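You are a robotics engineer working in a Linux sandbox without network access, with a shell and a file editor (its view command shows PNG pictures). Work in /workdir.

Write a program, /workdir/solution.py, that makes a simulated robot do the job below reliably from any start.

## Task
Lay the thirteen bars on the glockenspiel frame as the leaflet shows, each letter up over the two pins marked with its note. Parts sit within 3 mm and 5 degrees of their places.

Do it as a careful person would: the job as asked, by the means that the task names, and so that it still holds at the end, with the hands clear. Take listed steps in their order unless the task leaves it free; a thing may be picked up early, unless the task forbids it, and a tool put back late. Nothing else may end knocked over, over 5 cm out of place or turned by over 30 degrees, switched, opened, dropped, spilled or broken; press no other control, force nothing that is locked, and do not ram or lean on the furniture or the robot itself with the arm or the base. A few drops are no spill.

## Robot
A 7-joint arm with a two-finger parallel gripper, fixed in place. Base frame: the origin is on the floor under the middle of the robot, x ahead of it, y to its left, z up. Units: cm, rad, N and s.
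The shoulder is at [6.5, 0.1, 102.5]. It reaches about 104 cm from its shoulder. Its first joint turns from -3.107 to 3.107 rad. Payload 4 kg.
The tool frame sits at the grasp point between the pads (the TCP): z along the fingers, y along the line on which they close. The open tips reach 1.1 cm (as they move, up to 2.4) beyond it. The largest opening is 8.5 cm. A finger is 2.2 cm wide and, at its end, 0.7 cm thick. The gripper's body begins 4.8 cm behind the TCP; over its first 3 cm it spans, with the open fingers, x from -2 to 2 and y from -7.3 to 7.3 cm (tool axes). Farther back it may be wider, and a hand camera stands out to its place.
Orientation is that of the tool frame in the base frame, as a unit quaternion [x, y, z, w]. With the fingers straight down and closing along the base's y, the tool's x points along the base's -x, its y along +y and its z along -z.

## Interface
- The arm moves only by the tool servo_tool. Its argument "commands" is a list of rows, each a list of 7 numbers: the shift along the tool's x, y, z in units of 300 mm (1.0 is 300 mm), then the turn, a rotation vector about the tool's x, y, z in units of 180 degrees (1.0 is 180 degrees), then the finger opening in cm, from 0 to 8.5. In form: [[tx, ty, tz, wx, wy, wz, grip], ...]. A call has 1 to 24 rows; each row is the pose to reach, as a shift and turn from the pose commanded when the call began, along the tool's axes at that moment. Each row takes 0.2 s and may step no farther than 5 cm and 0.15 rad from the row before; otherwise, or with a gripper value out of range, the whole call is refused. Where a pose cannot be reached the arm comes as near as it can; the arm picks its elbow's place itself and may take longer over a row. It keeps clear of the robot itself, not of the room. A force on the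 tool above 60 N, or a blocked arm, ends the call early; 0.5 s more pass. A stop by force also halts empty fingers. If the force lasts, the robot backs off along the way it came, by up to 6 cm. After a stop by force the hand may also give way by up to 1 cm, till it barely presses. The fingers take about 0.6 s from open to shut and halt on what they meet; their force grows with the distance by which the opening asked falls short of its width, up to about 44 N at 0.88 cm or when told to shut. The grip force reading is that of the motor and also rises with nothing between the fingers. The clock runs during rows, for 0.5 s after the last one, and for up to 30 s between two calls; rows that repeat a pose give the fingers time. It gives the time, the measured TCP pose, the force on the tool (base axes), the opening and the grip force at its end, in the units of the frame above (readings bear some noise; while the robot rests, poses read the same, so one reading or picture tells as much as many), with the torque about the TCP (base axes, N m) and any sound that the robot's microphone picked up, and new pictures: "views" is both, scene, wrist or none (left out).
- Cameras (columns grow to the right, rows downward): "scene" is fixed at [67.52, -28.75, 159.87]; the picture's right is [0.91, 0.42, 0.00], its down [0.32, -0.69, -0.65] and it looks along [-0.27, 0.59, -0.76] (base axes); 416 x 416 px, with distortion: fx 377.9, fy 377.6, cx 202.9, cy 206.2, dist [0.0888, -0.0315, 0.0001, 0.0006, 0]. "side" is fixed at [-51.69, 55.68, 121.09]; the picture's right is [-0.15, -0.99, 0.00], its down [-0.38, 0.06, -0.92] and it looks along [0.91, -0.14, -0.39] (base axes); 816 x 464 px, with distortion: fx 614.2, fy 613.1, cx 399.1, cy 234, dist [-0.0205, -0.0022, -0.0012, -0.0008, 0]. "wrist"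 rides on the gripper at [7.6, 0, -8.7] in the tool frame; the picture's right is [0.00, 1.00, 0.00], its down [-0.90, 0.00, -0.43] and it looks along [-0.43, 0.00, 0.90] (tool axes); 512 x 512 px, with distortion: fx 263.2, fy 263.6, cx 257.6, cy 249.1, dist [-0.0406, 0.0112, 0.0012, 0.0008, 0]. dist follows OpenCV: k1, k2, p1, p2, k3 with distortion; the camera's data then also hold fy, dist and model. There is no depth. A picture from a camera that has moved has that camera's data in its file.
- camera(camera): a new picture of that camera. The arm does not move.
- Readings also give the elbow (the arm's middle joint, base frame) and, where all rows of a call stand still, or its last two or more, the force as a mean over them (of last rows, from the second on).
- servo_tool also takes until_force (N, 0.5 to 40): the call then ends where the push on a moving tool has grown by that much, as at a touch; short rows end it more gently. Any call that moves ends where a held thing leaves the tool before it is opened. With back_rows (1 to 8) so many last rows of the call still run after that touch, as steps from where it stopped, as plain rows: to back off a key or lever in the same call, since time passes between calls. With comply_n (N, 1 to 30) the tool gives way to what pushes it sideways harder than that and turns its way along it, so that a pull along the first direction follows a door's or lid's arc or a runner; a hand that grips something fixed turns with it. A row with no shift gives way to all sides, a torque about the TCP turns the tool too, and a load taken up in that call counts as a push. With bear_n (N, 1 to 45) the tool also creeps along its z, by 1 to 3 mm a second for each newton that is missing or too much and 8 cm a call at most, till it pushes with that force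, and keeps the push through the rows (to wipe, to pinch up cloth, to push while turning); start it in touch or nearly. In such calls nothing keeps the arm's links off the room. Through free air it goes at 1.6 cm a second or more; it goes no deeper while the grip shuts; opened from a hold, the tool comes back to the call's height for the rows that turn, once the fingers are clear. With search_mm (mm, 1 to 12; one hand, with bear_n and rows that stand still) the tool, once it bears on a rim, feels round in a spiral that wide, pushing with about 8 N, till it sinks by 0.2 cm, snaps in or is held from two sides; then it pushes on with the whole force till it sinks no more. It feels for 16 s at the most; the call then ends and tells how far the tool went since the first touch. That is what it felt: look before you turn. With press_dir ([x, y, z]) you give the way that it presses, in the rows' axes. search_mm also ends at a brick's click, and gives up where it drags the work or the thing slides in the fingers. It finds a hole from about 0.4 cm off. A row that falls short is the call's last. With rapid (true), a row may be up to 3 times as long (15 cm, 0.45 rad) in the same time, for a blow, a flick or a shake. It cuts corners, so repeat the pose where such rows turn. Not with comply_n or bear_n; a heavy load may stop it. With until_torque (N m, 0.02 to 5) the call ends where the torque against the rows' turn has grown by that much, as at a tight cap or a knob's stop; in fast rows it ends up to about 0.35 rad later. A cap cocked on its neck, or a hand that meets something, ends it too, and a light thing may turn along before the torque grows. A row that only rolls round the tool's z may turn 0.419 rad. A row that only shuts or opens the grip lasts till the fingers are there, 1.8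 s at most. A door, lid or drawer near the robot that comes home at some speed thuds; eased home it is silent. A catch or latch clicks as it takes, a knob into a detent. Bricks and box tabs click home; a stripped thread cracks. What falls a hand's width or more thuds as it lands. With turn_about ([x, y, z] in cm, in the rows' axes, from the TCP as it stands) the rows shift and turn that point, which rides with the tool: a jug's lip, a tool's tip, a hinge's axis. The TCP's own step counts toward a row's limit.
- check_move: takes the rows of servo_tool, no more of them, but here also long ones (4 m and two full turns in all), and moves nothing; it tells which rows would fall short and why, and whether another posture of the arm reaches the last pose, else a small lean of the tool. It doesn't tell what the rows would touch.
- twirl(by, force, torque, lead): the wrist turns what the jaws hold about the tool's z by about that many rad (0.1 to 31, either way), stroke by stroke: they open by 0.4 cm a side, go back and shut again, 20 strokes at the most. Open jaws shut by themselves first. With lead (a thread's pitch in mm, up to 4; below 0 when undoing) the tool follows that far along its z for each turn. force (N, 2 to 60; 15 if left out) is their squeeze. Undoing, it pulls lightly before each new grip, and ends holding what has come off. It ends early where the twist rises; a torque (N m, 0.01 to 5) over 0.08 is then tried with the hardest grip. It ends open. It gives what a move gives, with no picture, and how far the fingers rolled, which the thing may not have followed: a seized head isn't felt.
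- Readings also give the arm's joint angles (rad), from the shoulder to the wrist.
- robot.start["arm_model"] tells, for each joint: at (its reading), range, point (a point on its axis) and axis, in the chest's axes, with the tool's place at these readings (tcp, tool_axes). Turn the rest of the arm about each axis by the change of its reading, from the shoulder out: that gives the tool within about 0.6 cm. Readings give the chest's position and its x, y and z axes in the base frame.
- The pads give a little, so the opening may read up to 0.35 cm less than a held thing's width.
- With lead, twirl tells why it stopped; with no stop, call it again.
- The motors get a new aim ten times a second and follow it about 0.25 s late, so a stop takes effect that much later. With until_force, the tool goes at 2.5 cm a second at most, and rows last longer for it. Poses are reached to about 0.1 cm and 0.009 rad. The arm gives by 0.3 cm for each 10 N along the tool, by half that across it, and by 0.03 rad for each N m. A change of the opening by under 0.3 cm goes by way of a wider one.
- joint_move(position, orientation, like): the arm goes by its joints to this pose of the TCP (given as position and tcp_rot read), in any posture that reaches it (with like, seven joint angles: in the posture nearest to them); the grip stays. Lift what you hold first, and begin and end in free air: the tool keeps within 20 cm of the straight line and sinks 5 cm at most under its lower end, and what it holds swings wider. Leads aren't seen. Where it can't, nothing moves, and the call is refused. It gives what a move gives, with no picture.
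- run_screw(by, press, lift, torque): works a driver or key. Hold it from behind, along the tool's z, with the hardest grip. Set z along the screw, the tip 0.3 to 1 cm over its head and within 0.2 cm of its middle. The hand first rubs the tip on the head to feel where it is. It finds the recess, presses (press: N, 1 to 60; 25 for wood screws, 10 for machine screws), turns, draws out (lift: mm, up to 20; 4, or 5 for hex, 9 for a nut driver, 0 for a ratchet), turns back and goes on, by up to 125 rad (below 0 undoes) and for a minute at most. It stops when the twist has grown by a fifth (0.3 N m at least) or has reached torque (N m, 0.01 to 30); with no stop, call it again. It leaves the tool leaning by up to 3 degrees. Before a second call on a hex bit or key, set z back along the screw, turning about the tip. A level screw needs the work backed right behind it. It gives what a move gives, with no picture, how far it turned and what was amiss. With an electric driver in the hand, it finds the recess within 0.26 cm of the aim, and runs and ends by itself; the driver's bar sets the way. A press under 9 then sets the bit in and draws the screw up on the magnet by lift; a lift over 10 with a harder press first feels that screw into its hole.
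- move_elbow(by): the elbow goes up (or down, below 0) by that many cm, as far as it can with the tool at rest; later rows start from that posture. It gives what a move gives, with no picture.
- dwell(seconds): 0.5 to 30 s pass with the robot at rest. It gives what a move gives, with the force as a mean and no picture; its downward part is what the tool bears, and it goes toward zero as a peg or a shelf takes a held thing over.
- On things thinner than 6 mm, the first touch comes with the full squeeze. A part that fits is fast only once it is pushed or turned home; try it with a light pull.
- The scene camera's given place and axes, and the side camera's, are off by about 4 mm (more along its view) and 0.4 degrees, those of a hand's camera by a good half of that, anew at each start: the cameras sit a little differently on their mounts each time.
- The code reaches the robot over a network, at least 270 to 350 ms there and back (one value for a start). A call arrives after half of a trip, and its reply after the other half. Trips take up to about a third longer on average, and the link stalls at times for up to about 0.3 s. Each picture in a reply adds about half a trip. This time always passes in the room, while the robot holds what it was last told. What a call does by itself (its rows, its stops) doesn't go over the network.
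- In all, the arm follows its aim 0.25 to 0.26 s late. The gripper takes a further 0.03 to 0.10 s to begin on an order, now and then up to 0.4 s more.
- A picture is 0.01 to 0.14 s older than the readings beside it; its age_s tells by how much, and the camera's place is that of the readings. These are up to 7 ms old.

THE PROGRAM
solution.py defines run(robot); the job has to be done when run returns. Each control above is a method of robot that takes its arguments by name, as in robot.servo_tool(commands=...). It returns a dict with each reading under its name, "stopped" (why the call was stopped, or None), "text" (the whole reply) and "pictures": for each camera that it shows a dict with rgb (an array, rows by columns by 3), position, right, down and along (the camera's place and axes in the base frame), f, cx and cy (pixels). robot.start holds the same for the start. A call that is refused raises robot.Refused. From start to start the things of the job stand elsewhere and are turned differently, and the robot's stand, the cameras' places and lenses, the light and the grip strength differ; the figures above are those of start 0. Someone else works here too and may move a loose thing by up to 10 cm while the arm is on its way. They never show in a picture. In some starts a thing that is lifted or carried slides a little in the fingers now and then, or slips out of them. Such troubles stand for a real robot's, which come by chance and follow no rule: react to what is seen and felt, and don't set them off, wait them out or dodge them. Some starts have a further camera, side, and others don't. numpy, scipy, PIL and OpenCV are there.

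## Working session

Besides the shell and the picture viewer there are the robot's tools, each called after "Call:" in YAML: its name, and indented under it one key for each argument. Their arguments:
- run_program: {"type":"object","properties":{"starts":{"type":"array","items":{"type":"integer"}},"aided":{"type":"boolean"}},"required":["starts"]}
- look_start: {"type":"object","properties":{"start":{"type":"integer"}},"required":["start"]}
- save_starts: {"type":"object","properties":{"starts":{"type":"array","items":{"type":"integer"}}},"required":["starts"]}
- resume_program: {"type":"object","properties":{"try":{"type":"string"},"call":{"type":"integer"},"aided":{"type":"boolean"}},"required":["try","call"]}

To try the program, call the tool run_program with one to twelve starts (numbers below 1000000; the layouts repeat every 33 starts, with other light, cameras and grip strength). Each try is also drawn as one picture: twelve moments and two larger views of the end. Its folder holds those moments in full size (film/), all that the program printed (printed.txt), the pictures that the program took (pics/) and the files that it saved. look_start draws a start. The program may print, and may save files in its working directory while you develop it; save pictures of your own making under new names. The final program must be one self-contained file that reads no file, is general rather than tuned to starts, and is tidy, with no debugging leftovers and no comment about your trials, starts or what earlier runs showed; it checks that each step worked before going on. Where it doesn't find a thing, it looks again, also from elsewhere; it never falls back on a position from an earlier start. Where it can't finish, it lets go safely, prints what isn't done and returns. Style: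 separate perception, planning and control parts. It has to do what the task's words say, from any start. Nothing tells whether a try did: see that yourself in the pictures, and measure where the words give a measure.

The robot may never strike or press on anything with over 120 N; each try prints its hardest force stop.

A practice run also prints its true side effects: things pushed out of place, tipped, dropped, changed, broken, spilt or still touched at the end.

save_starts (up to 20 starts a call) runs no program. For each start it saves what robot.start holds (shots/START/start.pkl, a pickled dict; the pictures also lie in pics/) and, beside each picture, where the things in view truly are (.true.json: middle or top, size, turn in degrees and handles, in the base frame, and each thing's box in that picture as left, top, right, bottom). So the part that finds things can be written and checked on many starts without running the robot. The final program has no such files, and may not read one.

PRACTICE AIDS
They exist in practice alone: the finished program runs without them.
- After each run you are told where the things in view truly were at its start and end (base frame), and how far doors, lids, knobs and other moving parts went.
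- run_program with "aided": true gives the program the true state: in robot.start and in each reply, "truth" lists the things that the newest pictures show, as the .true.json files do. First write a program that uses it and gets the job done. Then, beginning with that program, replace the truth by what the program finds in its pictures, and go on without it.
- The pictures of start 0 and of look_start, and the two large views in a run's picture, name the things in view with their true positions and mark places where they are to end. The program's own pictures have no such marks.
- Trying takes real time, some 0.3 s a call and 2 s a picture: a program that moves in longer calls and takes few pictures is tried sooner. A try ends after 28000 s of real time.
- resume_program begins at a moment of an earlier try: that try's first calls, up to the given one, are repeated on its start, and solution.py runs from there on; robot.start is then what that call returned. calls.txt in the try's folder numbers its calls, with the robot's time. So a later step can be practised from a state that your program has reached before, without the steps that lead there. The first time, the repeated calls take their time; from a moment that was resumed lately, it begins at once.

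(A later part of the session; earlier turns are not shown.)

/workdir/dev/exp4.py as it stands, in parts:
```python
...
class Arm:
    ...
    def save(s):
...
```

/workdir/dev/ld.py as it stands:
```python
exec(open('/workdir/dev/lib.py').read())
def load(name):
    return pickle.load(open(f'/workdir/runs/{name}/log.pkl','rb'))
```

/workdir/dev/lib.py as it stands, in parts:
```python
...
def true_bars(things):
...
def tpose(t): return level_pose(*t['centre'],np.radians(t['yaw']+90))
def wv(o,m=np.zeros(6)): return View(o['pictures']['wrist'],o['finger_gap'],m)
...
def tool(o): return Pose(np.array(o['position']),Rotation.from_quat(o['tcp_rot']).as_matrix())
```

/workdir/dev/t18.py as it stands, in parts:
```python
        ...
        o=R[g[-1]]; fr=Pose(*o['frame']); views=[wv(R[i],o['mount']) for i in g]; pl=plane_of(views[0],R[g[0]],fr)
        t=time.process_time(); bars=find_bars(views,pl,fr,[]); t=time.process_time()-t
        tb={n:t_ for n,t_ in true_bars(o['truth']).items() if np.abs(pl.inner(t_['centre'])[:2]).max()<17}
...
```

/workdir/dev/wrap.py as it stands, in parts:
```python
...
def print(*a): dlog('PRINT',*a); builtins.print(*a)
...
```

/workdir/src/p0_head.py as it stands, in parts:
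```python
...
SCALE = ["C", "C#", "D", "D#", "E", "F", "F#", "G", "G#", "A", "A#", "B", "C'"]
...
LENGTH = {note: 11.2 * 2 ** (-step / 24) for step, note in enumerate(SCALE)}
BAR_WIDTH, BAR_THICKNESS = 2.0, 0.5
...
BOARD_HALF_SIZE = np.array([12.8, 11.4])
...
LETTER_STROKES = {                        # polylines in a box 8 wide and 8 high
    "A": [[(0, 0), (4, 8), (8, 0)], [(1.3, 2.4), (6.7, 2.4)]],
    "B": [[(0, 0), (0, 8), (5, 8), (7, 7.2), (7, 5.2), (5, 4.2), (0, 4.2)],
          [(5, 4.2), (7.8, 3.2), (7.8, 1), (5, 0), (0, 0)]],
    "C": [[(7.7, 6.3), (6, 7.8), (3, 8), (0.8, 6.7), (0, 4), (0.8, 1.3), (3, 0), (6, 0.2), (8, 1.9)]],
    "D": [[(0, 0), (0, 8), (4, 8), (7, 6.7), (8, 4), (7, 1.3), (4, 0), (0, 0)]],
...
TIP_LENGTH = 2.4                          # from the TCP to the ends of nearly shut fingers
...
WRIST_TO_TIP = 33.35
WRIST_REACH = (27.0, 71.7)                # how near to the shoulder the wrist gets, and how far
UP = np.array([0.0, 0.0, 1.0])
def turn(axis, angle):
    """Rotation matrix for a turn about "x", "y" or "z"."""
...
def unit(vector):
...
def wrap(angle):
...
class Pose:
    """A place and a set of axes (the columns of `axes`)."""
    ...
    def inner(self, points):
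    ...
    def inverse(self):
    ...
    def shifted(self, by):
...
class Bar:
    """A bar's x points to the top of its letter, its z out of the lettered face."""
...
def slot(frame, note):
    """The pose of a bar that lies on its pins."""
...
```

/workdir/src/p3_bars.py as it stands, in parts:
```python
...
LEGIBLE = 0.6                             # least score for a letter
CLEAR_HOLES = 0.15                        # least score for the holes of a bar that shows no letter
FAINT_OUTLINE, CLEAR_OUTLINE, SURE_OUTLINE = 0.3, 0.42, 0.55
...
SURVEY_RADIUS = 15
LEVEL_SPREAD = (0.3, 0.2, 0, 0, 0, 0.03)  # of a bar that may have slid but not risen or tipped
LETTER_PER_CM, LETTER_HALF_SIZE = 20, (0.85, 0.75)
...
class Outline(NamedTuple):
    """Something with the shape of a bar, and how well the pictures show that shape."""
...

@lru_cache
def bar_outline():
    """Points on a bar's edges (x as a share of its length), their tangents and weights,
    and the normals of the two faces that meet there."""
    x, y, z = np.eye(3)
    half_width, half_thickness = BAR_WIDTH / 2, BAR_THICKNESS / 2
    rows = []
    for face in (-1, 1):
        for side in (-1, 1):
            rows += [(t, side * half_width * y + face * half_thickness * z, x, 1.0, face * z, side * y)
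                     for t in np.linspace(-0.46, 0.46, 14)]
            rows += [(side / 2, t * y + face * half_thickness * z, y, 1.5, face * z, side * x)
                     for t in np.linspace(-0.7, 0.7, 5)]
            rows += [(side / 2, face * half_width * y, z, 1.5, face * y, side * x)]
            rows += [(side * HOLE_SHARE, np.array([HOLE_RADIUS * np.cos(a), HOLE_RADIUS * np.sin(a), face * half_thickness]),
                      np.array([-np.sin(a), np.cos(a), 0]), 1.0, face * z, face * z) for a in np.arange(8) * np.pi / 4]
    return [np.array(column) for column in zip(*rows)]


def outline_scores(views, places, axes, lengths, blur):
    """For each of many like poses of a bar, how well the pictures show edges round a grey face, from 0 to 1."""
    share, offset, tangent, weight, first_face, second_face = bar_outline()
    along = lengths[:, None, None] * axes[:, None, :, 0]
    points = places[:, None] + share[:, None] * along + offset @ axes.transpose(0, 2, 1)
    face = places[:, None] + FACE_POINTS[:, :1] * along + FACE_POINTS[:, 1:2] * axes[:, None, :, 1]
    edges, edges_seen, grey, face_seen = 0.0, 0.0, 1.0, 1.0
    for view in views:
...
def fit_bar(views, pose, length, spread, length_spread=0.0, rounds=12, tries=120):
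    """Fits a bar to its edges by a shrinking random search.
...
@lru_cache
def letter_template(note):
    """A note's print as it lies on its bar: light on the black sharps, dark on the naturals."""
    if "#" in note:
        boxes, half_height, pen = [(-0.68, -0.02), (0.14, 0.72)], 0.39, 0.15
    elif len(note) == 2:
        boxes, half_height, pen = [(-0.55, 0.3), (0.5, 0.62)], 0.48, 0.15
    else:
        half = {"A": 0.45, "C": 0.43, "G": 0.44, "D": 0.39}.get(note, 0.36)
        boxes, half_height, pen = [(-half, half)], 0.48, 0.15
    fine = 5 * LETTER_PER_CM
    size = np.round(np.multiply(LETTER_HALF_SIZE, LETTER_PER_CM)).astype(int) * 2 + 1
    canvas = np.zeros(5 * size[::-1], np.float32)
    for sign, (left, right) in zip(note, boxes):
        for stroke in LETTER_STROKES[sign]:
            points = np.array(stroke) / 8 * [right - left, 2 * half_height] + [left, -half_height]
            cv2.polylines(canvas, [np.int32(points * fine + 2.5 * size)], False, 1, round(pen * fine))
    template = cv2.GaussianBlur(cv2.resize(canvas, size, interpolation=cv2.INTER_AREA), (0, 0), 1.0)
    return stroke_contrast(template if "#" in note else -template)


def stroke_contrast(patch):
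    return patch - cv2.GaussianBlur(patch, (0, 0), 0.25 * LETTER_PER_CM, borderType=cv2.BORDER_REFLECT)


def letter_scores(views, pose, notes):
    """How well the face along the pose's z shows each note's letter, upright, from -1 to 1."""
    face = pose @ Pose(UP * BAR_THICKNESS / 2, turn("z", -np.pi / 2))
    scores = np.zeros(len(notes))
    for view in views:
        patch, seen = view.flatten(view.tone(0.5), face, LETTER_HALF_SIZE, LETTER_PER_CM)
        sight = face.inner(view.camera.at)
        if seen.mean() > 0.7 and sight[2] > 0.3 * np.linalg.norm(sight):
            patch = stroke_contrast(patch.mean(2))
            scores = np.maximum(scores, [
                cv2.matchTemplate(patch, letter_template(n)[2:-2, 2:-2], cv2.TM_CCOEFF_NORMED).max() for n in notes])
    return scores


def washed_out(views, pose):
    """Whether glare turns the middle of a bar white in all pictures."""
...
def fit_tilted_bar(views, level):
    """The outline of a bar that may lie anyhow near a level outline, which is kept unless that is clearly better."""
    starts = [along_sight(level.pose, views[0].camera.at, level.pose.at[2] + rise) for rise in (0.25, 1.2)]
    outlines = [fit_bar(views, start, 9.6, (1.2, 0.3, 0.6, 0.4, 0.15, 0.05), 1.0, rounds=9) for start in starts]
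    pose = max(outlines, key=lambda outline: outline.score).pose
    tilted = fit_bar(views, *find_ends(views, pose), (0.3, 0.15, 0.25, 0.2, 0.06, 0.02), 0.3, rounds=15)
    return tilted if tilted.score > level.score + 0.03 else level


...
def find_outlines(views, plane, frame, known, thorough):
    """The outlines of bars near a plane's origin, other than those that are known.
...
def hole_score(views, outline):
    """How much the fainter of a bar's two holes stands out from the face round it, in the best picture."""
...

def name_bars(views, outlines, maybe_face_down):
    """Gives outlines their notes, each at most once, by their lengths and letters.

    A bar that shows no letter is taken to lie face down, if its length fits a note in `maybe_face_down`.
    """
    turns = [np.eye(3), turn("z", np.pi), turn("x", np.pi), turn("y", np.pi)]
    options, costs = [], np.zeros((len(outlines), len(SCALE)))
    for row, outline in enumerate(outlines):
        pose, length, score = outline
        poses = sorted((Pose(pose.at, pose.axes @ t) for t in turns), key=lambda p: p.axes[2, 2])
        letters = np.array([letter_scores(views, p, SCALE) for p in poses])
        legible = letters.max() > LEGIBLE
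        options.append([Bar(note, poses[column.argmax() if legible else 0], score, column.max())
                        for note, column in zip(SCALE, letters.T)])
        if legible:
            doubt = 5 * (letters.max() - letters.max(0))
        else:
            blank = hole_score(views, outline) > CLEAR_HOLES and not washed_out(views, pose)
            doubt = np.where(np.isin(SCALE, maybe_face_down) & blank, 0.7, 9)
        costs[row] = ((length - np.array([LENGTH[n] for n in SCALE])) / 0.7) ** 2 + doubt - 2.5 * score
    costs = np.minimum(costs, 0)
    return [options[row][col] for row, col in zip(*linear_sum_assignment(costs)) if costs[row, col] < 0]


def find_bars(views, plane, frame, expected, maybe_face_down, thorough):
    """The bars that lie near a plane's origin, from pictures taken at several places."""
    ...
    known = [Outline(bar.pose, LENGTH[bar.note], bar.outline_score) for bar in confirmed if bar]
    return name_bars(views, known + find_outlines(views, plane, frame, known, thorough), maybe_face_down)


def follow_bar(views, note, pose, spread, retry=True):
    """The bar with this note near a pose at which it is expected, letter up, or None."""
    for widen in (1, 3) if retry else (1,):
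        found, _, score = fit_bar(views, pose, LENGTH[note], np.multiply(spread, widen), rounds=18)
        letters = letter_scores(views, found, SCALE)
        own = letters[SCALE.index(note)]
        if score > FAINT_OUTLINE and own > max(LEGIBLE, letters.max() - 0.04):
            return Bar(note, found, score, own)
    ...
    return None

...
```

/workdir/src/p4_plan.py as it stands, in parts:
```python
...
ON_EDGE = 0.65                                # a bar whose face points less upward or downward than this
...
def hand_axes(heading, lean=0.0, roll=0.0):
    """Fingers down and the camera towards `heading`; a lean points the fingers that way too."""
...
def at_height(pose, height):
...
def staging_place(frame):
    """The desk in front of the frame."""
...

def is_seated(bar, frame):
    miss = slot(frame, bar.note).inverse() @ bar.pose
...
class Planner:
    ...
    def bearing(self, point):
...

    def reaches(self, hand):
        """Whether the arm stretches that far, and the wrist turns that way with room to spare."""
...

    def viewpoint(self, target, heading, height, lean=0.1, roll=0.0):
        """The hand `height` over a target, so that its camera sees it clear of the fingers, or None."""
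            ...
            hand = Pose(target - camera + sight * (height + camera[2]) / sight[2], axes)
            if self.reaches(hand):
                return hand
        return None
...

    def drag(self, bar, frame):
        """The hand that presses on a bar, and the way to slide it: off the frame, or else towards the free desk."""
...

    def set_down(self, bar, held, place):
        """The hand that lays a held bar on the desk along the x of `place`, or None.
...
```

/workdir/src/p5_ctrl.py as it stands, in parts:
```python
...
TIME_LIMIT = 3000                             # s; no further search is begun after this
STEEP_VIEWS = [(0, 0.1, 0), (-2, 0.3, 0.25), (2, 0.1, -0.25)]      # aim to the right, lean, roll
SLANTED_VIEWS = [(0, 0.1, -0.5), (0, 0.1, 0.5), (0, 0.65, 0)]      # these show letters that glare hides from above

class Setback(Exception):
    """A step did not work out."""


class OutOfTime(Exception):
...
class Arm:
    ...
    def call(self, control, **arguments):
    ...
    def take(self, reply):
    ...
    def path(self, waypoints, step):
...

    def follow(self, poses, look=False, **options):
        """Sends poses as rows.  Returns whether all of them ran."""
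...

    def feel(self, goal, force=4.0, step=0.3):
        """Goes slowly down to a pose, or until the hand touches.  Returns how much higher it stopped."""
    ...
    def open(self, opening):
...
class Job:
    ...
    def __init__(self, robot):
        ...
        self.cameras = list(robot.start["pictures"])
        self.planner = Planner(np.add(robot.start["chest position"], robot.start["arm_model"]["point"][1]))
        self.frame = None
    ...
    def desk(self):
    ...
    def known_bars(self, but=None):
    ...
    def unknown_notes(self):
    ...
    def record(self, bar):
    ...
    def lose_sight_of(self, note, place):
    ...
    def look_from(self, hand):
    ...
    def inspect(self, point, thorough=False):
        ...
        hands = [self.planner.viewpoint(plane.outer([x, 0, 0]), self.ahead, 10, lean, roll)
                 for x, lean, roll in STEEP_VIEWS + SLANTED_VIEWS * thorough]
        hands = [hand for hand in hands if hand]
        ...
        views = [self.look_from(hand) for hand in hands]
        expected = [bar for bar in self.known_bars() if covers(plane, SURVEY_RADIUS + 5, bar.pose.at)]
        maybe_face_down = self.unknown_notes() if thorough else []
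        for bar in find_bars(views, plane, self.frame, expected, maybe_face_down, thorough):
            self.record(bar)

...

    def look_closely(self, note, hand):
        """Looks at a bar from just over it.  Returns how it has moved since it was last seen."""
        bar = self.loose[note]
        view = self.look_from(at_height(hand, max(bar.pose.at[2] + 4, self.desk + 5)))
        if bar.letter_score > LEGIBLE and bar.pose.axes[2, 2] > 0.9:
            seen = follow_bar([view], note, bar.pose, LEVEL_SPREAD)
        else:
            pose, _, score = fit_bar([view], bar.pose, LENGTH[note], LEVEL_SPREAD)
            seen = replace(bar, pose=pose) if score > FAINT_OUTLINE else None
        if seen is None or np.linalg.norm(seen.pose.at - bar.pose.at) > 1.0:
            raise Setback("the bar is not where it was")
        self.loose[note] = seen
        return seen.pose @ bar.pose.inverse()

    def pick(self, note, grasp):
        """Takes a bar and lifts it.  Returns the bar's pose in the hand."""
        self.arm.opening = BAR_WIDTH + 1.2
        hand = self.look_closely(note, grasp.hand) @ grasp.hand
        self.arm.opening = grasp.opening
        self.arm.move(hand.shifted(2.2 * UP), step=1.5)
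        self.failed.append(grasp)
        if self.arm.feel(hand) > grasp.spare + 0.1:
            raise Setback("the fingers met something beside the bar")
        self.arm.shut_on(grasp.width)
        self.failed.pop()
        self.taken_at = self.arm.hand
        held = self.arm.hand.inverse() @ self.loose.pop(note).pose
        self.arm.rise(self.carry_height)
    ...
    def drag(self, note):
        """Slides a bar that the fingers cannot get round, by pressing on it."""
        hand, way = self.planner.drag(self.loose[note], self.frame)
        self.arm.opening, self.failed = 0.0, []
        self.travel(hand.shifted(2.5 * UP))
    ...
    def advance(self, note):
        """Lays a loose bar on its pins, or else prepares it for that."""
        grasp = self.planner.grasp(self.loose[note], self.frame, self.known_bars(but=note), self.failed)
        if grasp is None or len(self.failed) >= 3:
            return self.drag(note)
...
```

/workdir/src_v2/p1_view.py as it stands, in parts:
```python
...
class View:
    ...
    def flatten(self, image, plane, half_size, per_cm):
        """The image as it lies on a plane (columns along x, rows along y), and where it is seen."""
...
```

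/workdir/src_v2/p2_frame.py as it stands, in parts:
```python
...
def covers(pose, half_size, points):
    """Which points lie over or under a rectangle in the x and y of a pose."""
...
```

```bash
cd /workdir; ls runs | tail -5; grep -vE "^        [A-G][#']? .*up1.00 .*err \[[ -]0\.[012][0-9]? +-?0\.[012]|fit_frame" runs/018_start41/log.txt | cut -c1-165 | awk '/^#[3-9][0-9] /{f=1} f' | grep -v "feel -> -\?0.[01]\| pick .* -> \| place .* -> " | head -110
```

```text
015_start40
015_start41
015_start42
015_start43
018_start41
#33 follow_bar D# -> D# [48.59 43.6  81.27] h46 up1.00 o0.63 l0.88 | err [-0.11 -0.1  -0.03] 1 tilt 0 t=110
   #35 advance/place/feel STOP stopped in row 4: the force on the tool changed by as much a [49.35 43.25 81.31] [-0.8, -0.4, -0.2] 1.99
#35 feel -> 0.30 t=114
#37 follow_bar D# -> D# [48.96 43.13 81.3 ] h45 up1.00 o0.64 l0.89 | err [-0.14 -0.07  0.  ] 0 tilt 0 t=117
#42 follow_bar D# -> D# [49.19 43.34 78.79] h45 up1.00 o0.57 l0.12 | err [-0.01  0.04 -0.01] -1 tilt 0 t=124
#48 find_bars -> 
#54 find_bars -> 
PRINT looking for F#: the robot refused: row 1 steps farther than a row can; nothing moved
PRINT looking for F#: the hand did not arrive: out of reach
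#62 find_bars -> 
#68 find_bars -> 
        F# [24.33 41.17 77.9 ] h48 up-1.00 o0.54 l0.51 | err [-0.07  0.07  0.  ] -0 tilt 0 t=254
#68 grasp -> G(P[24.33 41.17 76.9 ] [ 47.5   0.  180. ] op3.2 sp1.00 False) t=254
#70 find_bare_desk -> [34.33 27.87 75.95] 0.89 t=283
#70 bare_place -> P[34.33 27.87 75.95] [-45.   0.   0.] t=283
   #77 rearrange/set_down/feel STOP stopped in row 7: the force on the tool changed by as much a [34.42 28.1  78.42] [0.2, 0.2, 0.4] 2.01
#79 set_down -> None t=304
#85 find_bars -> [] t=321
#91 find_bars -> 
#91 grasp -> G(P[34.55 28.11 76.18] [-45.7   0.  175.2] op3.2 sp0.16 True) t=365
#92 follow_bar F# -> F# [34.55 28.06 76.34] h-45 up1.00 o0.42 l0.79 | err [-0.05  0.06  0.14] 1 tilt 0 t=399
#94 feel -> 0.23 t=403
#95 pick FAILED the fingers did not close on a bar
PRINT F#: the fingers did not close on a bar
#103 find_bars -> [] t=425
#109 find_bars -> 
#109 grasp -> G(P[35.4  27.27 76.15] [-44.9   0.  175.8] op3.2 sp0.19 True) t=469
#110 follow_bar F# -> F# [34.55 28.05 76.31] h-45 up1.00 o0.48 l0.80 | err [-0.05  0.05  0.11] 0 tilt 0 t=503
#113 pick FAILED the fingers did not close on a bar
PRINT F#: the fingers did not close on a bar
#121 find_bars -> [] t=529
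#127 find_bars -> 
#127 grasp -> G(P[33.34 28.52 75.98] [-45.6   0.  180. ] op3.2 sp0.22 True) t=572
#128 follow_bar F# -> F# [34.15 27.61 76.2 ] h-45 up1.00 o0.42 l0.79 | err [-0.05  0.11  0.  ] 1 tilt 0 t=607
#133 follow_bar F# -> F# [52.84 39.19 81.13] h45 up1.00 o0.64 l0.80 | err [-0.16 -0.01 -0.07] 1 tilt 0 t=618
#140 follow_bar F# -> F# [52.91 38.92 78.9 ] h45 up1.00 o0.56 l0.11 | err [-0.09  0.02  0.1 ] -0 tilt 0 t=628
#140 grasp -> G(P[69.84 -2.33 76.9 ] [ 49.8   0.  180. ] op3.2 sp1.00 True) t=628
#141 follow_bar G# -> G# [69.74 -2.37 77.9 ] h50 up1.00 o0.60 l0.92 | err [-0.16  0.03  0.  ] -0 tilt 0 t=634
#146 follow_bar G# -> G# [54.5  36.74 81.13] h45 up1.00 o0.63 l0.90 | err [-0.1   0.04  0.03] 0 tilt 0 t=646
#152 follow_bar G# -> G# [54.73 36.72 78.86] h45 up1.00 o0.53 l0.31 | err [-0.07  0.02  0.06] -0 tilt 0 t=655
#152 grasp -> G(P[ 9.78 55.19 76.9 ] [ 47.7   0.  180. ] op3.2 sp1.00 True) t=655
#153 follow_bar A# -> A# [ 9.7  55.07 77.9 ] h48 up1.00 o0.57 l0.74 | err [-0.2  -0.03  0.  ] -0 tilt 0 t=660
#158 follow_bar A# -> A# [56.44 34.57 82.03] h46 up1.00 o0.59 l0.88 | err [-0.16 -0.03  0.13] -0 tilt 0 t=672
#163 follow_bar A# -> A# [56.66 34.56 78.87] h45 up1.00 o0.46 l0.42 | err [-0.14  0.06  0.07] -0 tilt 0 t=680
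#163 grasp -> G(P[12.53 52.25 76.9 ] [ 44.5   0.  180. ] op3.2 sp1.00 True) t=680
#164 follow_bar C -> C [12.53 52.2  77.9 ] h44 up1.00 o0.59 l0.71 | err [-0.07 -0.    0.  ] -1 tilt 0 t=685
#169 follow_bar C -> C [38.03 39.   81.41] h45 up1.00 o0.53 l0.86 | err [-0.07  0.1   0.11] 0 tilt 0 t=696
#176 follow_bar C -> C [38.   38.65 79.02] h45 up1.00 o0.46 l0.34 | err [-0.1   0.05  0.22] -0 tilt 0 t=706
#176 grasp -> G(P[73.54 -5.23 76.9 ] [ 53.2   0.  180. ] op3.2 sp1.00 True) t=706
#177 follow_bar D -> D [73.46 -5.24 77.9 ] h53 up1.00 o0.80 l0.94 | err [-0.14 -0.04  0.  ] -0 tilt 0 t=712
#182 follow_bar D -> D [39.97 36.55 81.5 ] h45 up1.00 o0.53 l0.89 | err [-0.03  0.05  0.2 ] -0 tilt 0 t=725
#188 follow_bar D -> D [40.26 36.75 79.03] h45 up1.00 o0.48 l0.54 | err [-0.04  0.05  0.23] 0 tilt 0 t=734
#188 grasp -> G(P[ 6.83 57.97 76.9 ] [ 44.5   0.  180. ] op3.2 sp1.00 True) t=734
#189 follow_bar E -> E [ 6.74 57.95 77.9 ] h45 up1.00 o0.60 l0.58 | err [-0.16  0.05  0.  ] -0 tilt 0 t=739
#194 follow_bar E -> E [42.6  35.36 81.03] h45 up1.00 o0.58 l0.86 | err [-0.    0.06  0.13] -0 tilt 0 t=751
#201 follow_bar E -> None t=761
#207 find_bars -> 
        F# [52.71 39.2  78.8 ] h45 up1.00 o0.65 l0.63 | err [0.01 0.1  0.  ] -0 tilt 0
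        G# [54.61 36.95 78.8 ] h45 up1.00 o0.65 l0.80 | err [0.01 0.05 0.  ] -0 tilt 0
#207 grasp -> G(P[62.35  3.47 76.9 ] [ 51.5   0.  180. ] op3.2 sp1.00 True) t=774
#208 follow_bar F -> F [62.3   3.39 77.9 ] h51 up1.00 o0.80 l0.91 | err [-0.1  -0.01  0.  ] -1 tilt 0 t=805
#213 follow_bar F -> F [44.42 33.27 81.34] h45 up1.00 o0.61 l0.89 | err [-0.08  0.07  0.14] -0 tilt 0 t=816
#218 follow_bar F -> None t=824
#224 find_bars -> 
        A# [56.65 34.62 78.8 ] h44 up1.00 o0.62 l0.70 | err [0.05 0.02 0.  ] -1 tilt 0
#224 grasp -> G(P[15.62 49.77 76.9 ] [ 48.6   0.  180. ] op3.2 sp1.00 True) t=837
#225 follow_bar G -> G [15.64 49.65 77.9 ] h48 up1.00 o0.62 l0.79 | err [-0.06 -0.05  0.  ] -1 tilt 0 t=865
#230 follow_bar G -> G [46.64 31.22 81.58] h45 up1.00 o0.60 l0.86 | err [-0.06  0.02  0.08] 0 tilt 0 t=877
#235 follow_bar G -> None t=884
#241 find_bars -> 
        A# [56.62 34.65 78.8 ] h45 up1.00 o0.61 l0.73 | err [0.02 0.05 0.  ] -0 tilt 0
#241 grasp -> G(P[54.49  8.74 76.9 ] [ 51.5   0.  180. ] op3.2 sp1.00 True) t=898
#242 follow_bar A -> A [54.49  8.65 77.9 ] h51 up1.00 o0.78 l0.89 | err [-0.11  0.05  0.  ] -1 tilt 0 t=921
#247 follow_bar A -> A [49.29 29.09 81.43] h45 up1.00 o0.61 l0.87 | err [-0.11 -0.01  0.13] 0 tilt 0 t=932
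#254 follow_bar A -> A [48.96 29.35 79.06] h45 up1.00 o0.45 l0.48 | err [-0.04  0.05  0.26] -0 tilt 0 t=941
#254 grasp -> G(P[66.08  0.57 76.9 ] [ 54.5   0.  180. ] op3.2 sp1.00 True) t=941
#255 follow_bar B -> B [66.01  0.51 77.9 ] h55 up1.00 o0.80 l0.92 | err [-0.09  0.01  0.  ] -0 tilt 0 t=945
#260 follow_bar B -> B [51.59 27.3  81.44] h45 up1.00 o0.62 l0.88 | err [-0.01 -0.    0.14] -0 tilt 0 t=956
#265 follow_bar B -> None t=964
#271 find_bars -> 
        B [51.64 33.05 79.3 ] h63 up-1.00 o0.32 l0.16 | err [0.34 5.55 0.5 ] 18 tilt 0 t=978
#271 grasp -> G(P[51.64 33.05 79.05] [ 62.9   0.  180. ] op3.2 sp0.25 False) t=978
#273 find_bare_desk -> [33.83 27.46 75.95] 0.87 t=1003
#273 bare_place -> P[33.83 27.46 75.95] [-45.2   0.    0. ] t=1003
#274 pick FAILED the hand did not arrive: out of reach
PRINT B: the hand did not arrive: out of reach
#280 find_bars -> 
#286 find_bars -> 
#292 find_bars -> 
        B [51.37 27.58 78.8 ] h44 up1.00 o0.56 l0.79 | err [0.07 0.08 0.  ] -1 tilt 0 t=1086
#292 grasp -> G(P[21.38 43.97 76.9 ] [ 44.5   0.  180. ] op3.2 sp1.00 True) t=1086
#293 follow_bar C' -> C' [21.26 44.01 77.9 ] h45 up1.00 o0.66 l0.83 | err [-0.14  0.01  0.  ] 0 tilt 0 t=1113
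#298 follow_bar C' -> C' [53.26 25.77 81.28] h45 up1.00 o0.63 l0.88 | err [-0.04  0.07  0.18] -0 tilt 0 t=1124
#305 follow_bar C' -> None t=1134
#311 find_bars -> 
        C' [53.85 30.96 79.3 ] h62 up-1.00 o0.32 l0.24 | err [0.35 5.46 0.5 ] 17 tilt 0 t=1148
#311 grasp -> G(P[53.85 30.96 79.05] [ 61.8   0.  180. ] op3.2 sp0.25 False) t=1148
#313 find_bare_desk -> [34.06 27.23 75.95] 0.87 t=1172
#313 bare_place -> P[34.06 27.23 75.95] [-45.2   0.    0. ] t=1172
#317 pick FAILED the fingers did not close on a bar
PRINT C': the fingers did not close on a bar
#325 find_bars -> 
#331 find_bars -> 
PRINT Stopped: the search has taken too long
PRINT Not done: these bars are not on their pins: C'
cpu 527.926653026
```

```bash
cd /workdir; cat > /tmp/a.py <<'E'
exec(open('/workdir/dev/ld.py').read())
R=load('018_start41')
print(R[0]['arm_model']['range'])
for i in list(range(43,69))+[273,274]:
    o=R[i]; fr=Pose(*o['frame']); h=tool(o)
    print(i,o['tag'][-22:],len(o['kw']['commands']),fr.inner(h.at).round(1),np.degrees(Rotation.from_matrix(fr.axes.T@h.axes).as_euler('ZYX')).round(),np.round(o['joint angles'],2),o['stopped'] and o['stopped'][:50])
for i in (55,56,57,274): print(i,R[i]['text'][:330])
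E
python /tmp/a.py
```

```text
[[-3.05433, 3.05433], [-2.19911, 2.19911], [-3.05433, 3.05433], [0.03491, 2.53073], [-3.05433, 3.05433], [-2.04204, 2.04204], [-3.05433, 3.05433]]
43 arch/inspect/look_from 17 [ 33.8 -18.8  11.6] [  90.   -6. -180.] [-0.07  0.63  0.01  1.46 -0.1   0.99  0.92] None
44 arch/inspect/look_from 4 [ 35.7 -21.4  12.1] [  90.  -17. -166.] [-0.38  0.72 -0.14  1.35 -0.31  1.17  1.24] None
45 arch/inspect/look_from 6 [ 32.4 -18.6  12. ] [ 90.  -6. 166.] [0.16 0.51 0.14 1.7  0.07 0.7  0.69] None
46 arch/inspect/look_from 4 [ 26.9 -18.9  11.7] [ 90.  -6. 151.] [0.69 0.46 0.52 2.   0.38 0.42 0.18] None
47 arch/inspect/look_from 10 [ 40.5 -18.7  11.7] [  90.   -6. -151.] [-0.29  1.17 -0.07  0.46 -0.28  1.9   1.02] None
48 arch/inspect/look_from 8 [ 34.  -26.9  11.5] [ 90. -37. 180.] [-0.83  0.56 -0.41  1.92 -0.73  0.62  1.86] None
49 arch/inspect/look_from 24 [-32.9 -19.8  11.9] [ 90.  -6. 180.] [ 1.46  0.44 -0.02  1.79  0.1   0.84 -0.75] None
50 arch/inspect/look_from 4 [-31.2 -22.3  11.8] [  90.  -17. -166.] [ 1.31  0.25 -0.12  2.2   0.    0.3  -0.61] None
51 arch/inspect/look_from 6 [-34.2 -20.   12.1] [ 90.  -6. 166.] [ 1.69  0.57  0.11  1.59  0.2   1.11 -0.92] None
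52 arch/inspect/look_from 4 [-39.8 -19.5  11.6] [ 90.  -6. 152.] [ 1.83  0.83  0.15  1.2   0.26  1.48 -1.02] None
53 arch/inspect/look_from 10 [-26.  -19.8  11.8] [  90.   -6. -152.] [ 0.48  0.42 -0.62  2.11 -0.46  0.5   0.16] None
54 arch/inspect/look_from 8 [-32.8 -27.9  11.5] [  90.  -37. -180.] [ 1.33  0.5  -0.92  2.3   1.39  1.05 -2.46] None
55 arch/inspect/look_from 24 [-31.7 -27.6  11.5] [ 91. -37. 180.] [ 1.29  0.48 -0.92  2.32  1.39  1.02 -2.44] None
56 arch/inspect/look_from 12 [-31.8 -27.6  11.5] [ 91. -37. 180.] [ 1.29  0.48 -0.92  2.31  1.39  1.02 -2.44] None
57 arch/inspect/look_from 14 [-0.  -6.1 11.8] [  90.   -6. -180.] [ 0.02  0.84 -1.17  1.62  0.86  1.15 -0.59] None
58 arch/inspect/look_from 4 [ 1.8 -8.1 11.9] [  90.  -17. -166.] [-0.34  0.92 -1.36  1.83  0.87  0.87 -0.44] None
59 arch/inspect/look_from 6 [-1.4 -5.7 11.7] [ 90.  -6. 166.] [ 0.28  0.77 -1.    1.63  0.98  1.23 -0.79] None
60 arch/inspect/look_from 4 [-6.6 -5.7 11.7] [ 90.  -6. 152.] [ 0.61  0.82 -0.87  1.57  1.07  1.43 -1.02] None
61 arch/inspect/look_from 10 [ 6.8 -5.6 11.8] [  90.   -6. -152.] [-0.3   1.14 -1.34  1.38  0.61  1.27 -0.08] None
62 arch/inspect/look_from 7 [  0.  -12.8  11.4] [  90.  -34. -180.] [ 0.22  0.3  -0.42  2.36 -0.01 -0.07  0.21] None
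63 arch/inspect/look_from 9 [-22.2 -18.8  12.1] [ 90.  -6. 180.] [ 1.28  0.34  0.06  1.94  0.04  0.77 -0.46] None
64 arch/inspect/look_from 4 [-20.3 -21.4  11.9] [  90.  -17. -166.] [ 0.81  0.18 -0.27  2.3  -0.35  0.32  0.07] None
65 arch/inspect/look_from 6 [-23.3 -18.9  11.9] [ 90.  -6. 165.] [ 1.58  0.45  0.21  1.83  0.22  0.95 -0.74] None
66 arch/inspect/look_from 4 [-28.6 -18.7  11.6] [ 90.  -6. 152.] [ 1.76  0.66  0.24  1.56  0.28  1.24 -0.92] None
67 arch/inspect/look_from 10 [-15.3 -18.4  11.8] [  90.   -6. -152.] [ 0.29  0.41 -0.46  2.08 -0.51  0.7   0.5 ] None
68 arch/inspect/look_from 7 [-22.1 -24.5  11.9] [  90.  -28. -180.] [ 2.09  0.16  0.61  2.43  0.83  0.3  -1.48] None
273 e/bare_place/look_from 4 [  2.8 -24.2  13.1] [  90.   -6. -180.] [ 0.9   0.17  0.46  2.18 -0.17  0.73  0.46] None
274 look_closely/look_from 10 [ 4.  -0.1  6.7] [108.   0. 180.] [ 0.79  0.79  0.32  1.34 -0.25  1.05  0.66] None
55 clock: 196.4
position: [7.52, 38.41, 90.03]
tcp_rot: [0.875, 0.367, 0.291, -0.121]
force: [0.4, 0.8, 0.9]
wrist_torque: [0.02, -0.02, 0.01]
finger_gap: 8.53
gripper_force: 0.1
joint angles: [1.292, 0.483, -0.923, 2.316, 1.389, 1.023, -2.436]
elbow: [12.0, 18.05, 140.04]
out of reach, approached as far as the arm can: row 1 (row 
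56 clock: 197.8
position: [7.51, 38.42, 90.02]
tcp_rot: [0.875, 0.367, 0.291, -0.121]
force: [0.6, -0.1, 0.3]
wrist_torque: [0.02, -0.02, 0.03]
finger_gap: 8.53
gripper_force: 0.0
joint angles: [1.292, 0.483, -0.922, 2.314, 1.389, 1.025, -2.436]
elbow: [11.92, 18.17, 140.34]
out of reach, approached as far as the arm can: row 1 (ro
57 clock: 201.7
position: [45.15, 31.15, 90.36]
tcp_rot: [0.924, 0.379, 0.044, -0.022]
force: [-0.1, -0.1, 0.3]
wrist_torque: [0.01, 0.02, 0.0]
finger_gap: 8.53
gripper_force: 0.0
joint angles: [0.017, 0.843, -1.168, 1.62, 0.864, 1.154, -0.588]
elbow: [37.2, -0.41, 130.8]
joints allow a turn about the tool's z of: [4.014, -3.84]
ch
274 clock: 1006.1
position: [51.92, 32.8, 85.22]
tcp_rot: [0.854, 0.521, -0.001, 0.002]
force: [-0.4, 0.2, -0.2]
wrist_torque: [0.02, 0.02, -0.03]
finger_gap: 3.15
gripper_force: 0.0
joint angles: [0.791, 0.791, 0.318, 1.34, -0.253, 1.052, 0.66]
elbow: [27.58, 20.76, 131.96]
joints allow a turn about the tool's z of: [4.189, -3.142]
```

```bash
cd /workdir; cat > /tmp/a.py <<'E'
exec(open('/workdir/dev/ld.py').read())
R=load('018_start41')
for i in (55,274): print(i,R[i]['text'][230:900].replace('\n',' | '))
print(np.round(R[55]['kw']['commands'][:2],3), R[55].keys())
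sh=np.add(R[0]["chest position"], R[0]["arm_model"]["point"][1])
def bend(h):
    w=h.at-WRIST_TO_TIP*h.axes[:,2]-sh; r=np.linalg.norm(w); out=unit(w*[1,1,0])
    g=np.arccos(np.clip((r*r+31.4**2-42.1**2)/(2*r*31.4),-1,1))
    return r,np.arcsin(w[2]/r)-g-np.arctan2(h.axes[2,2],h.axes[:,2]@out)
for i in (43,46,47,48,50,53,54,62,64,67,68,273): h=tool(R[i]); h=h.shifted(2.4*h.axes[:,2]); print(i,np.round(bend(h),2),np.round(R[i]['joint angles'],2)[2:6])
for name in sorted(glob.glob('/workdir/runs/01[35]*/log.pkl')):
    R=pickle.load(open(name,'rb')); sh=np.add(R[0]["chest position"], R[0]["arm_model"]["point"][1]); J=np.array([o['joint angles'] for o in R]); B=np.array([bend(tool(o).shifted(2.4*tool(o).axes[:,2])) for o in R])
    print(name[-16:-8],'j4 %.2f..%.2f j6 %.2f..%.2f |j5| %.2f |j3| %.2f bend %.2f'%(J[:,3].min(),J[:,3].max(),J[:,5].min(),J[:,5].max(),abs(J[:,4]).max(),abs(J[:,2]).max(),B[:,1].min()),sum('out of reach' in o['text'] for o in R))
E
python /tmp/a.py
```

```text
55 23, -2.436] | elbow: [12.0, 18.05, 140.04] | out of reach, approached as far as the arm can: row 1 (row 1: the arm would meet the robot's body; short by 1.6 cm and 0.017 rad) | joints allow a turn about the tool's z of: [0.524, -0.698] | chest position: [0.0, -0.01, 102.46] | chest axes: [[1.0, 0.0, 0.0], [0.0, 1.0, 0.0], [0.0, 0.0, 1.0]]
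274 .052, 0.66] | elbow: [27.58, 20.76, 131.96] | joints allow a turn about the tool's z of: [4.189, -3.142] | chest position: [0.0, -0.01, 102.46] | chest axes: [[1.0, 0.0, 0.0], [0.0, 1.0, 0.0], [0.0, 0.0, 1.0]]
[[ 0.025  0.092  0.018 -0.    -0.007  0.     8.5  ]
 [ 0.051  0.183  0.036 -0.    -0.014  0.     8.5  ]] dict_keys(['stopped', 'text', 'clock', 'position', 'tcp_rot', 'force', 'wrist_torque', 'finger_gap', 'gripper_force', 'joint angles', 'elbow', 'out of reach, approached as far as the arm can', "joints allow a turn about the tool's z of", 'chest position', 'chest axes', 'pictures', 'tag', 'kw', 'frame', 'mount'])
43 [54.98  0.98] [ 0.01  1.46 -0.1   0.99]
46 [41.13  0.4 ] [0.52 2.   0.38 0.42]
47 [71.19  1.89] [-0.07  0.46 -0.28  1.9 ]
48 [42.29  0.49] [-0.41  1.92 -0.73  0.62]
50 [34.91  0.3 ] [-0.12  2.2   0.    0.3 ]
53 [37.09  0.47] [-0.62  2.11 -0.46  0.5 ]
54 [31.5   0.26] [-0.92  2.3   1.39  1.05]
62 [29.39 -0.08] [-0.42  2.36 -0.01 -0.07]
64 [31.49  0.3 ] [-0.27  2.3  -0.35  0.32]
67 [38.17  0.66] [-0.46  2.08 -0.51  0.7 ]
68 [28.32  0.22] [0.61 2.43 0.83 0.3 ]
273 [35.77  0.72] [ 0.46  2.18 -0.17  0.73]
_start12 j4 0.85..2.24 j6 0.11..1.35 |j5| 0.45 |j3| 1.12 bend 0.10 0
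_start13 j4 0.55..2.08 j6 0.20..1.60 |j5| 0.71 |j3| 0.80 bend 0.18 0
_start14 j4 0.51..2.06 j6 0.21..1.46 |j5| 0.35 |j3| 0.58 bend 0.20 0
_start15 j4 0.46..1.78 j6 0.37..1.54 |j5| 0.71 |j3| 0.77 bend 0.32 0
_start16 j4 0.31..1.93 j6 0.28..1.59 |j5| 0.64 |j3| 0.70 bend 0.26 0
_start17 j4 0.86..2.24 j6 0.11..1.35 |j5| 0.55 |j3| 0.62 bend 0.11 0
_start22 j4 0.35..1.92 j6 0.29..1.66 |j5| 0.72 |j3| 0.81 bend 0.26 0
_start33 j4 0.53..2.10 j6 0.21..1.44 |j5| 0.71 |j3| 0.87 bend 0.17 0
_start34 j4 0.44..1.95 j6 0.28..1.55 |j5| 0.71 |j3| 0.80 bend 0.23 0
_start35 j4 0.45..1.95 j6 0.31..1.55 |j5| 0.76 |j3| 0.89 bend 0.23 0
_start36 j4 0.43..2.04 j6 0.28..1.53 |j5| 0.72 |j3| 0.82 bend 0.24 0
_start37 j4 0.54..2.10 j6 0.17..1.44 |j5| 0.52 |j3| 0.58 bend 0.17 0
_start38 j4 0.90..2.25 j6 0.11..1.46 |j5| 0.69 |j3| 0.87 bend 0.10 0
_start39 j4 0.43..1.94 j6 0.27..1.55 |j5| 0.69 |j3| 0.81 bend 0.24 0
_start40 j4 0.21..1.78 j6 0.36..1.53 |j5| 0.62 |j3| 0.66 bend 0.32 0
_start42 j4 0.51..1.75 j6 0.35..1.48 |j5| 0.41 |j3| 1.08 bend 0.34 0
_start43 j4 0.46..1.93 j6 0.25..1.45 |j5| 0.31 |j3| 0.85 bend 0.25 0
```

```bash
cd /workdir; cat > /tmp/a.py <<'E'
exec(open('/workdir/dev/ld.py').read())
import inspect as I
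src=open('/workdir/src/p3_bars.py').read(); src=src[src.index('def letter_template'):src.index('def stroke_contrast')]
R=load('018_start41'); ims=[]
for i in (49,50,51,52,53,54,63,66,67,68,71):
    o=R[i]; v=wv(o,o['mount']); tb=true_bars(o['truth'])
    if 'F#' not in tb: continue
    p=fit_bar([v],tpose(tb['F#']),LENGTH['F#'],LEVEL_SPREAD).pose
    out=[]
    for pen in (0.15,0.2,0.25):
        exec(src.replace('round(pen * fine)','round(%f * fine)'%pen)); out.append(letter_scores([v],p,['F#'])[0])
    print(i,np.round(out,2))
    ims.append(v.flatten(v.rgb,p@Pose(UP*.25,turn('z',-np.pi/2)),(1.5,2),40)[0][::-1])
save('a.png',np.hstack(ims).astype(np.uint8))
E
python /tmp/a.py
```

```text
49 [0.15 0.15 0.15]
50 [0.11 0.11 0.1 ]
51 [0.4  0.47 0.59]
52 [0.39 0.46 0.59]
53 [0.58 0.67 0.79]
54 [0.45 0.52 0.65]
63 [0.42 0.49 0.63]
66 [0.1  0.15 0.22]
67 [0.5  0.59 0.73]
68 [0.47 0.55 0.7 ]
71 [0.81 0.82 0.79]
```

View /workdir/dev/a.png

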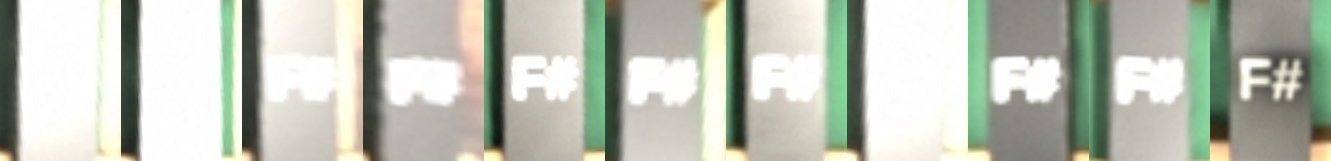

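```bash
cd /workdir; cat > dev/sub.py <<'E'
class Edit:
    def __init__(s,f): s.f='/workdir/'+f; s.s=open(s.f).read()
    def __enter__(s): return s
    def __exit__(s,t,*a):
        if t is None: open(s.f,'w').write(s.s); print('wrote',s.f)
    def sub(s,a,b):
        assert s.s.count(a)==1,(s.s.count(a),a); s.s=s.s.replace(a,b)
    def span(s,a,b,new):
        assert s.s.count(a)==1,(s.s.count(a),a); i=s.s.index(a); j=s.s.index(b,i); s.s=s.s[:i]+new+s.s[j:]
E
python - <<'E'
exec(open('/workdir/dev/sub.py').read())
with Edit('src/p3_bars.py') as e:
    e.span('@lru_cache\ndef letter_template','def stroke_contrast','''@lru_cache
def letter_templates(note):
    """A note's print as it lies on its bar: dark on the naturals, light on the black sharps.

    Light print also comes with a broad pen, as an overexposed picture shows it.
    """
    if "#" in note:
        boxes, half_height, ink, pens = [(-0.68, -0.02), (0.14, 0.72)], 0.39, 1, (0.15, 0.25)
    else:
        half = {"A": 0.45, "C": 0.43, "G": 0.44, "D": 0.39}.get(note, 0.36)
        boxes = [(-0.55, 0.3), (0.5, 0.62)] if len(note) == 2 else [(-half, half)]
        half_height, ink, pens = 0.48, -1, (0.15,)
    fine = 5 * LETTER_PER_CM
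    size = np.round(np.multiply(LETTER_HALF_SIZE, LETTER_PER_CM)).astype(int) * 2 + 1
    strokes = [np.array(stroke) / 8 * [right - left, 2 * half_height] + [left, -half_height]
               for sign, (left, right) in zip(note, boxes) for stroke in LETTER_STROKES[sign]]
    templates = []
    for pen in pens:
        canvas = np.zeros(5 * size[::-1], np.float32)
        cv2.polylines(canvas, [np.int32(stroke * fine + 2.5 * size) for stroke in strokes], False, ink, round(pen * fine))
        small = cv2.GaussianBlur(cv2.resize(canvas, size, interpolation=cv2.INTER_AREA), (0, 0), 1.0)
        templates.append(stroke_contrast(small)[2:-2, 2:-2])
    return templates


''')
    e.sub('''            scores = np.maximum(scores, [
                cv2.matchTemplate(patch, letter_template(n)[2:-2, 2:-2], cv2.TM_CCOEFF_NORMED).max() for n in notes])
''','''            scores = np.maximum(scores, [max(cv2.matchTemplate(patch, template, cv2.TM_CCOEFF_NORMED).max()
                                             for template in letter_templates(note)) for note in SCALE])
''')
    e.sub("def letter_scores(views, pose, notes):","def letter_scores(views, pose):")
    e.sub("scores = np.zeros(len(notes))","scores = np.zeros(len(SCALE))")
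    e.sub("letter_scores(views, p, SCALE)","letter_scores(views, p)")
    e.sub("letter_scores(views, found, SCALE)","letter_scores(views, found)")
    e.sub("letters.max() - 0.04","letters.max() - 0.06")
    e.sub('''    """The outline of a bar that may lie anyhow near a level outline, which is kept unless that is clearly better."""''',
          '''    """The outline of a bar that may lie anyhow near a level outline, or that one unless it is clearly wrong."""''')
    e.sub('''    return tilted if tilted.score > level.score + 0.03 else level''','''    differs = tilted.pose.axes[2, 2] < 0.99 or np.linalg.norm(tilted.pose.at - level.pose.at) > 0.35
    return tilted if differs and tilted.score > level.score + 0.03 else level''')
    e.span('def name_bars(','def find_bars(','''def is_blank(views, outline, frame):
    """Whether an outline in which no letter shows is that of a bar all the same."""
    least_score = CLEAR_OUTLINE if covers(frame, BOARD_HALF_SIZE + 1, outline.pose.at) else FAINT_OUTLINE
    return (outline.score > least_score and hole_score(views, outline) > CLEAR_HOLES
            and not washed_out(views, outline.pose))


def name_bars(views, outlines, frame, maybe_face_down):
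    """Gives outlines their notes, each at most once, by their lengths and letters.

    A bar that shows no letter is taken to lie face down, if its length fits a note in `maybe_face_down`.
    """
    turns = [np.eye(3), turn("z", np.pi), turn("x", np.pi), turn("y", np.pi)]
    options, costs = [], np.zeros((len(outlines), len(SCALE)))
    for row, outline in enumerate(outlines):
        poses = sorted((Pose(outline.pose.at, outline.pose.axes @ t) for t in turns), key=lambda p: p.axes[2, 2])
        letters = np.array([letter_scores(views, pose) for pose in poses])
        legible = letters.max() > LEGIBLE
        options.append([Bar(note, poses[column.argmax() if legible else 0], outline.score, column.max())
                        for note, column in zip(SCALE, letters.T)])
        if legible:
            doubt = 5 * (letters.max() - letters.max(0))
        else:
            doubt = np.where(np.isin(SCALE, maybe_face_down) & is_blank(views, outline, frame), 0.6, 9)
        misfit = (outline.length - np.array([LENGTH[note] for note in SCALE])) / 0.7
        costs[row] = np.minimum(misfit ** 2 + doubt - 2.5 * outline.score, 0)
    return [options[row][col] for row, col in zip(*linear_sum_assignment(costs)) if costs[row, col] < 0]


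''')
    e.sub("    return name_bars(views, known + find_outlines(views, plane, frame, known, thorough), maybe_face_down)",
          "    return name_bars(views, known + find_outlines(views, plane, frame, known, thorough), frame, maybe_face_down)")
with Edit('src/p4_plan.py') as e:
    e.span('    def reaches(','    def viewpoint','''    def reaches(self, hand, spare=0.0):
        """Whether the arm gets there with its wrist this much farther out than it must be, and turns that way."""
        wrist = hand.at - WRIST_TO_TIP * hand.axes[:, 2]
        heading = np.arctan2(hand.axes[0, 1], -hand.axes[1, 1])
        return (WRIST_REACH[0] + spare < np.linalg.norm(wrist - self.shoulder) < WRIST_REACH[1]
                and abs(wrap(heading - self.bearing(hand.at))) < 2.0)

''')
    e.sub("            if self.reaches(hand):\n                return hand","            if self.reaches(hand, spare=7):\n                return hand")
with Edit('src/p5_ctrl.py') as e:
    e.span('STEEP_VIEWS =','\n\n\nclass Setback','''
# How to look at a place: the aim to the right of it, and the hand's lean and roll.  Slanted views get round glare.
STEEP_VIEWS = [(0, 0.1, 0), (-2, 0.3, 0.25), (2, 0.1, -0.25)]
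SLANTED_VIEWS = [(0, 0.1, 0), (0, 0.1, 0.5), (0, 0.65, 0), (0, 0.1, -0.5), (0, -0.3, 0)]''')
    e.sub("in STEEP_VIEWS + SLANTED_VIEWS * thorough]","in (SLANTED_VIEWS if thorough else STEEP_VIEWS)]")
    e.sub('''        expected = [bar for bar in self.known_bars() if covers(plane, SURVEY_RADIUS + 5, bar.pose.at)]
        maybe_face_down = self.unknown_notes() if thorough else []
        for bar in find_bars(views, plane, self.frame, expected, maybe_face_down, thorough):
''','''        missing = self.unknown_notes() if thorough else []
        expected = self.known_bars() + [Bar(note, slot(self.frame, note)) for note in missing]
        expected = [bar for bar in expected if covers(plane, SURVEY_RADIUS + 5, bar.pose.at)]
        for bar in find_bars(views, plane, self.frame, expected, missing, thorough):
''')
    e.span('    def follow(self','    def feel(self','''    def is_at(self, pose, tolerance):
        miss = pose.inverse() @ self.hand
        return np.linalg.norm(miss.at) < tolerance and Rotation.from_matrix(miss.axes).magnitude() < 0.1 * tolerance

    def follow(self, poses, look=False, **options):
        """Sends poses as rows, until one is not reached."""
        tip = Pose(TIP_LENGTH * UP, np.eye(3))
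        for first in range(0, len(poses), 24):
            batch = poses[first:first + 24]
            changes = [tip @ self.hand.inverse() @ pose @ tip.inverse() for pose in batch]
            rows = [np.r_[c.at / 30, Rotation.from_matrix(c.axes).as_rotvec() / np.pi, self.opening].tolist()
                    for c in changes]
            views = "wrist" if look and first + 24 >= len(poses) else "none"
            self.take(self.call(self.robot.servo_tool, commands=rows, views=views, **options))
            if self.load and self.reply["finger_gap"] < self.load - 0.35:
                self.load = None
                raise Setback("the bar slipped out of the fingers")
            if self.reply["stopped"] or not self.is_at(batch[-1], 1.5):
                return

    def move(self, *waypoints, step=3.0, look=False):
        """Goes through free air, and checks that the hand arrived."""
        goal = waypoints[-1]
        self.follow(self.path(waypoints, step) + [goal] * look, look)
        if not self.reply["stopped"] and not self.is_at(goal, 0.6) and self.is_at(goal, 2.0):
            self.follow(self.path([goal], step) + [goal], look)
        if not self.is_at(goal, 0.6):
            raise Setback(f"the hand did not arrive: {self.reply['stopped'] or 'out of reach'}")

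''')
    e.span('    def look_closely(','    def pick(','''    def look_closely(self, note, hand):
        """Looks at a bar from just over it.  Returns how it has moved since it was last seen."""
        bar = self.loose[note]
        view = self.look_from(at_height(hand, max(bar.pose.at[2] + 4, self.desk + 5)))
        if bar.letter_score > LEGIBLE and bar.pose.axes[2, 2] > 0.9:
            seen = follow_bar([view], note, bar.pose, LEVEL_SPREAD)
        else:
            outline = fit_bar([view], bar.pose, LENGTH[note], LEVEL_SPREAD)
            seen = replace(bar, pose=outline.pose) if outline.score > FAINT_OUTLINE else None
        if seen is None or np.linalg.norm(seen.pose.at - bar.pose.at) > 1.0:
            raise Setback("the bar is not where it was")
        self.loose[note] = seen
        return seen.pose @ bar.pose.inverse()

    def read_closely(self, note):
        """Looks from just over it at a bar that has shown no letter.  Returns whether it shows one there."""
        self.arm.opening = BAR_WIDTH + 1.2
        self.look_closely(note, self.planner.over(self.loose[note]))
        bar = self.loose[note]
        outline = Outline(bar.pose, LENGTH[note], bar.outline_score)
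        for named in name_bars([self.arm.view()], [outline], self.frame, []):
            self.lose_sight_of(note, bar.pose.at)
            self.record(named)
            return True
        return False

''')
    e.sub('''        grasp = self.planner.grasp(self.loose[note], self.frame, self.known_bars(but=note), self.failed)
''','''        if self.loose[note].pose.axes[2, 2] < -ON_EDGE and self.read_closely(note):
            return
        grasp = self.planner.grasp(self.loose[note], self.frame, self.known_bars(but=note), self.failed)
''')
    e.sub('''        hand, way = self.planner.drag(self.loose[note], self.frame)
''','''        hand, way = self.planner.over(self.loose[note]), way_out(self.loose[note], self.frame)
''')
with Edit('src/p4_plan.py') as e:
    e.span('    def drag(self','    def set_down(','''    def over(self, bar):
        """The hand upright on the middle of a bar, with its camera towards the far end."""
        heading = min(bar.pose.heading, bar.pose.heading + np.pi,
                      key=lambda heading: abs(wrap(heading - self.bearing(bar.pose.at))))
        return Pose(bar.pose.at, hand_axes(heading))

''')
    e.sub('''def is_seated(''','''def way_out(bar, frame):
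    """The way to slide a bar that the fingers cannot get round: away from the frame, or else towards the free desk."""
    if covers(frame, BOARD_HALF_SIZE + 2.5, bar.pose.at):
        return 2 * unit((bar.pose.at - frame.at) * [1, 1, 0])
    return 3 * unit((staging_place(frame).at - bar.pose.at) * [1, 1, 0])


def is_seated(''')
E
dev/build.sh wrap; sed -i 's/find_bars(views,pl,fr,\[\]);/find_bars(views,pl,fr,[],[],False);/' dev/t18.py; export OMP_NUM_THREADS=1; A=$(ls runs | grep -E "^01[2-5]" | grep -v start41); (python dev/t18.py $(echo $A | cut -d' ' -f1-12) > /tmp/o1 &  python dev/t18.py $(echo $A | cut -d' ' -f13-) > /tmp/o2; wait); cat /tmp/o1 /tmp/o2 | wc -l; grep -c MISS /tmp/o1 /tmp/o2; cat /tmp/o1 /tmp/o2 | tr -d '[]' | awk '{if($6>a)a=$6; if($7>b)b=$7; if($8>c)c=$8; if($9>d)d=$9} END{print a,b,c,d}'; tail -3 /tmp/o2
```

```text
wrote /workdir/src/p3_bars.py
wrote /workdir/src/p4_plan.py
wrote /workdir/src/p5_ctrl.py
wrote /workdir/src/p4_plan.py
1436 solution.py
50
/tmp/o1:0
/tmp/o2:0
0.264 0.219 0.063 1.385
015_start42 [10, 11, 12] 7  [] [0.261 0.186 0.063 0.919] o0.50 l0.85 5.2s
015_start43 [6, 7, 8] 6  [] [0.117 0.112 0.034 0.702] o0.53 l0.82 6.2s
015_start43 [9, 10, 11] 7  [] [0.114 0.164 0.034 0.941] o0.52 l0.87 5.5s
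```

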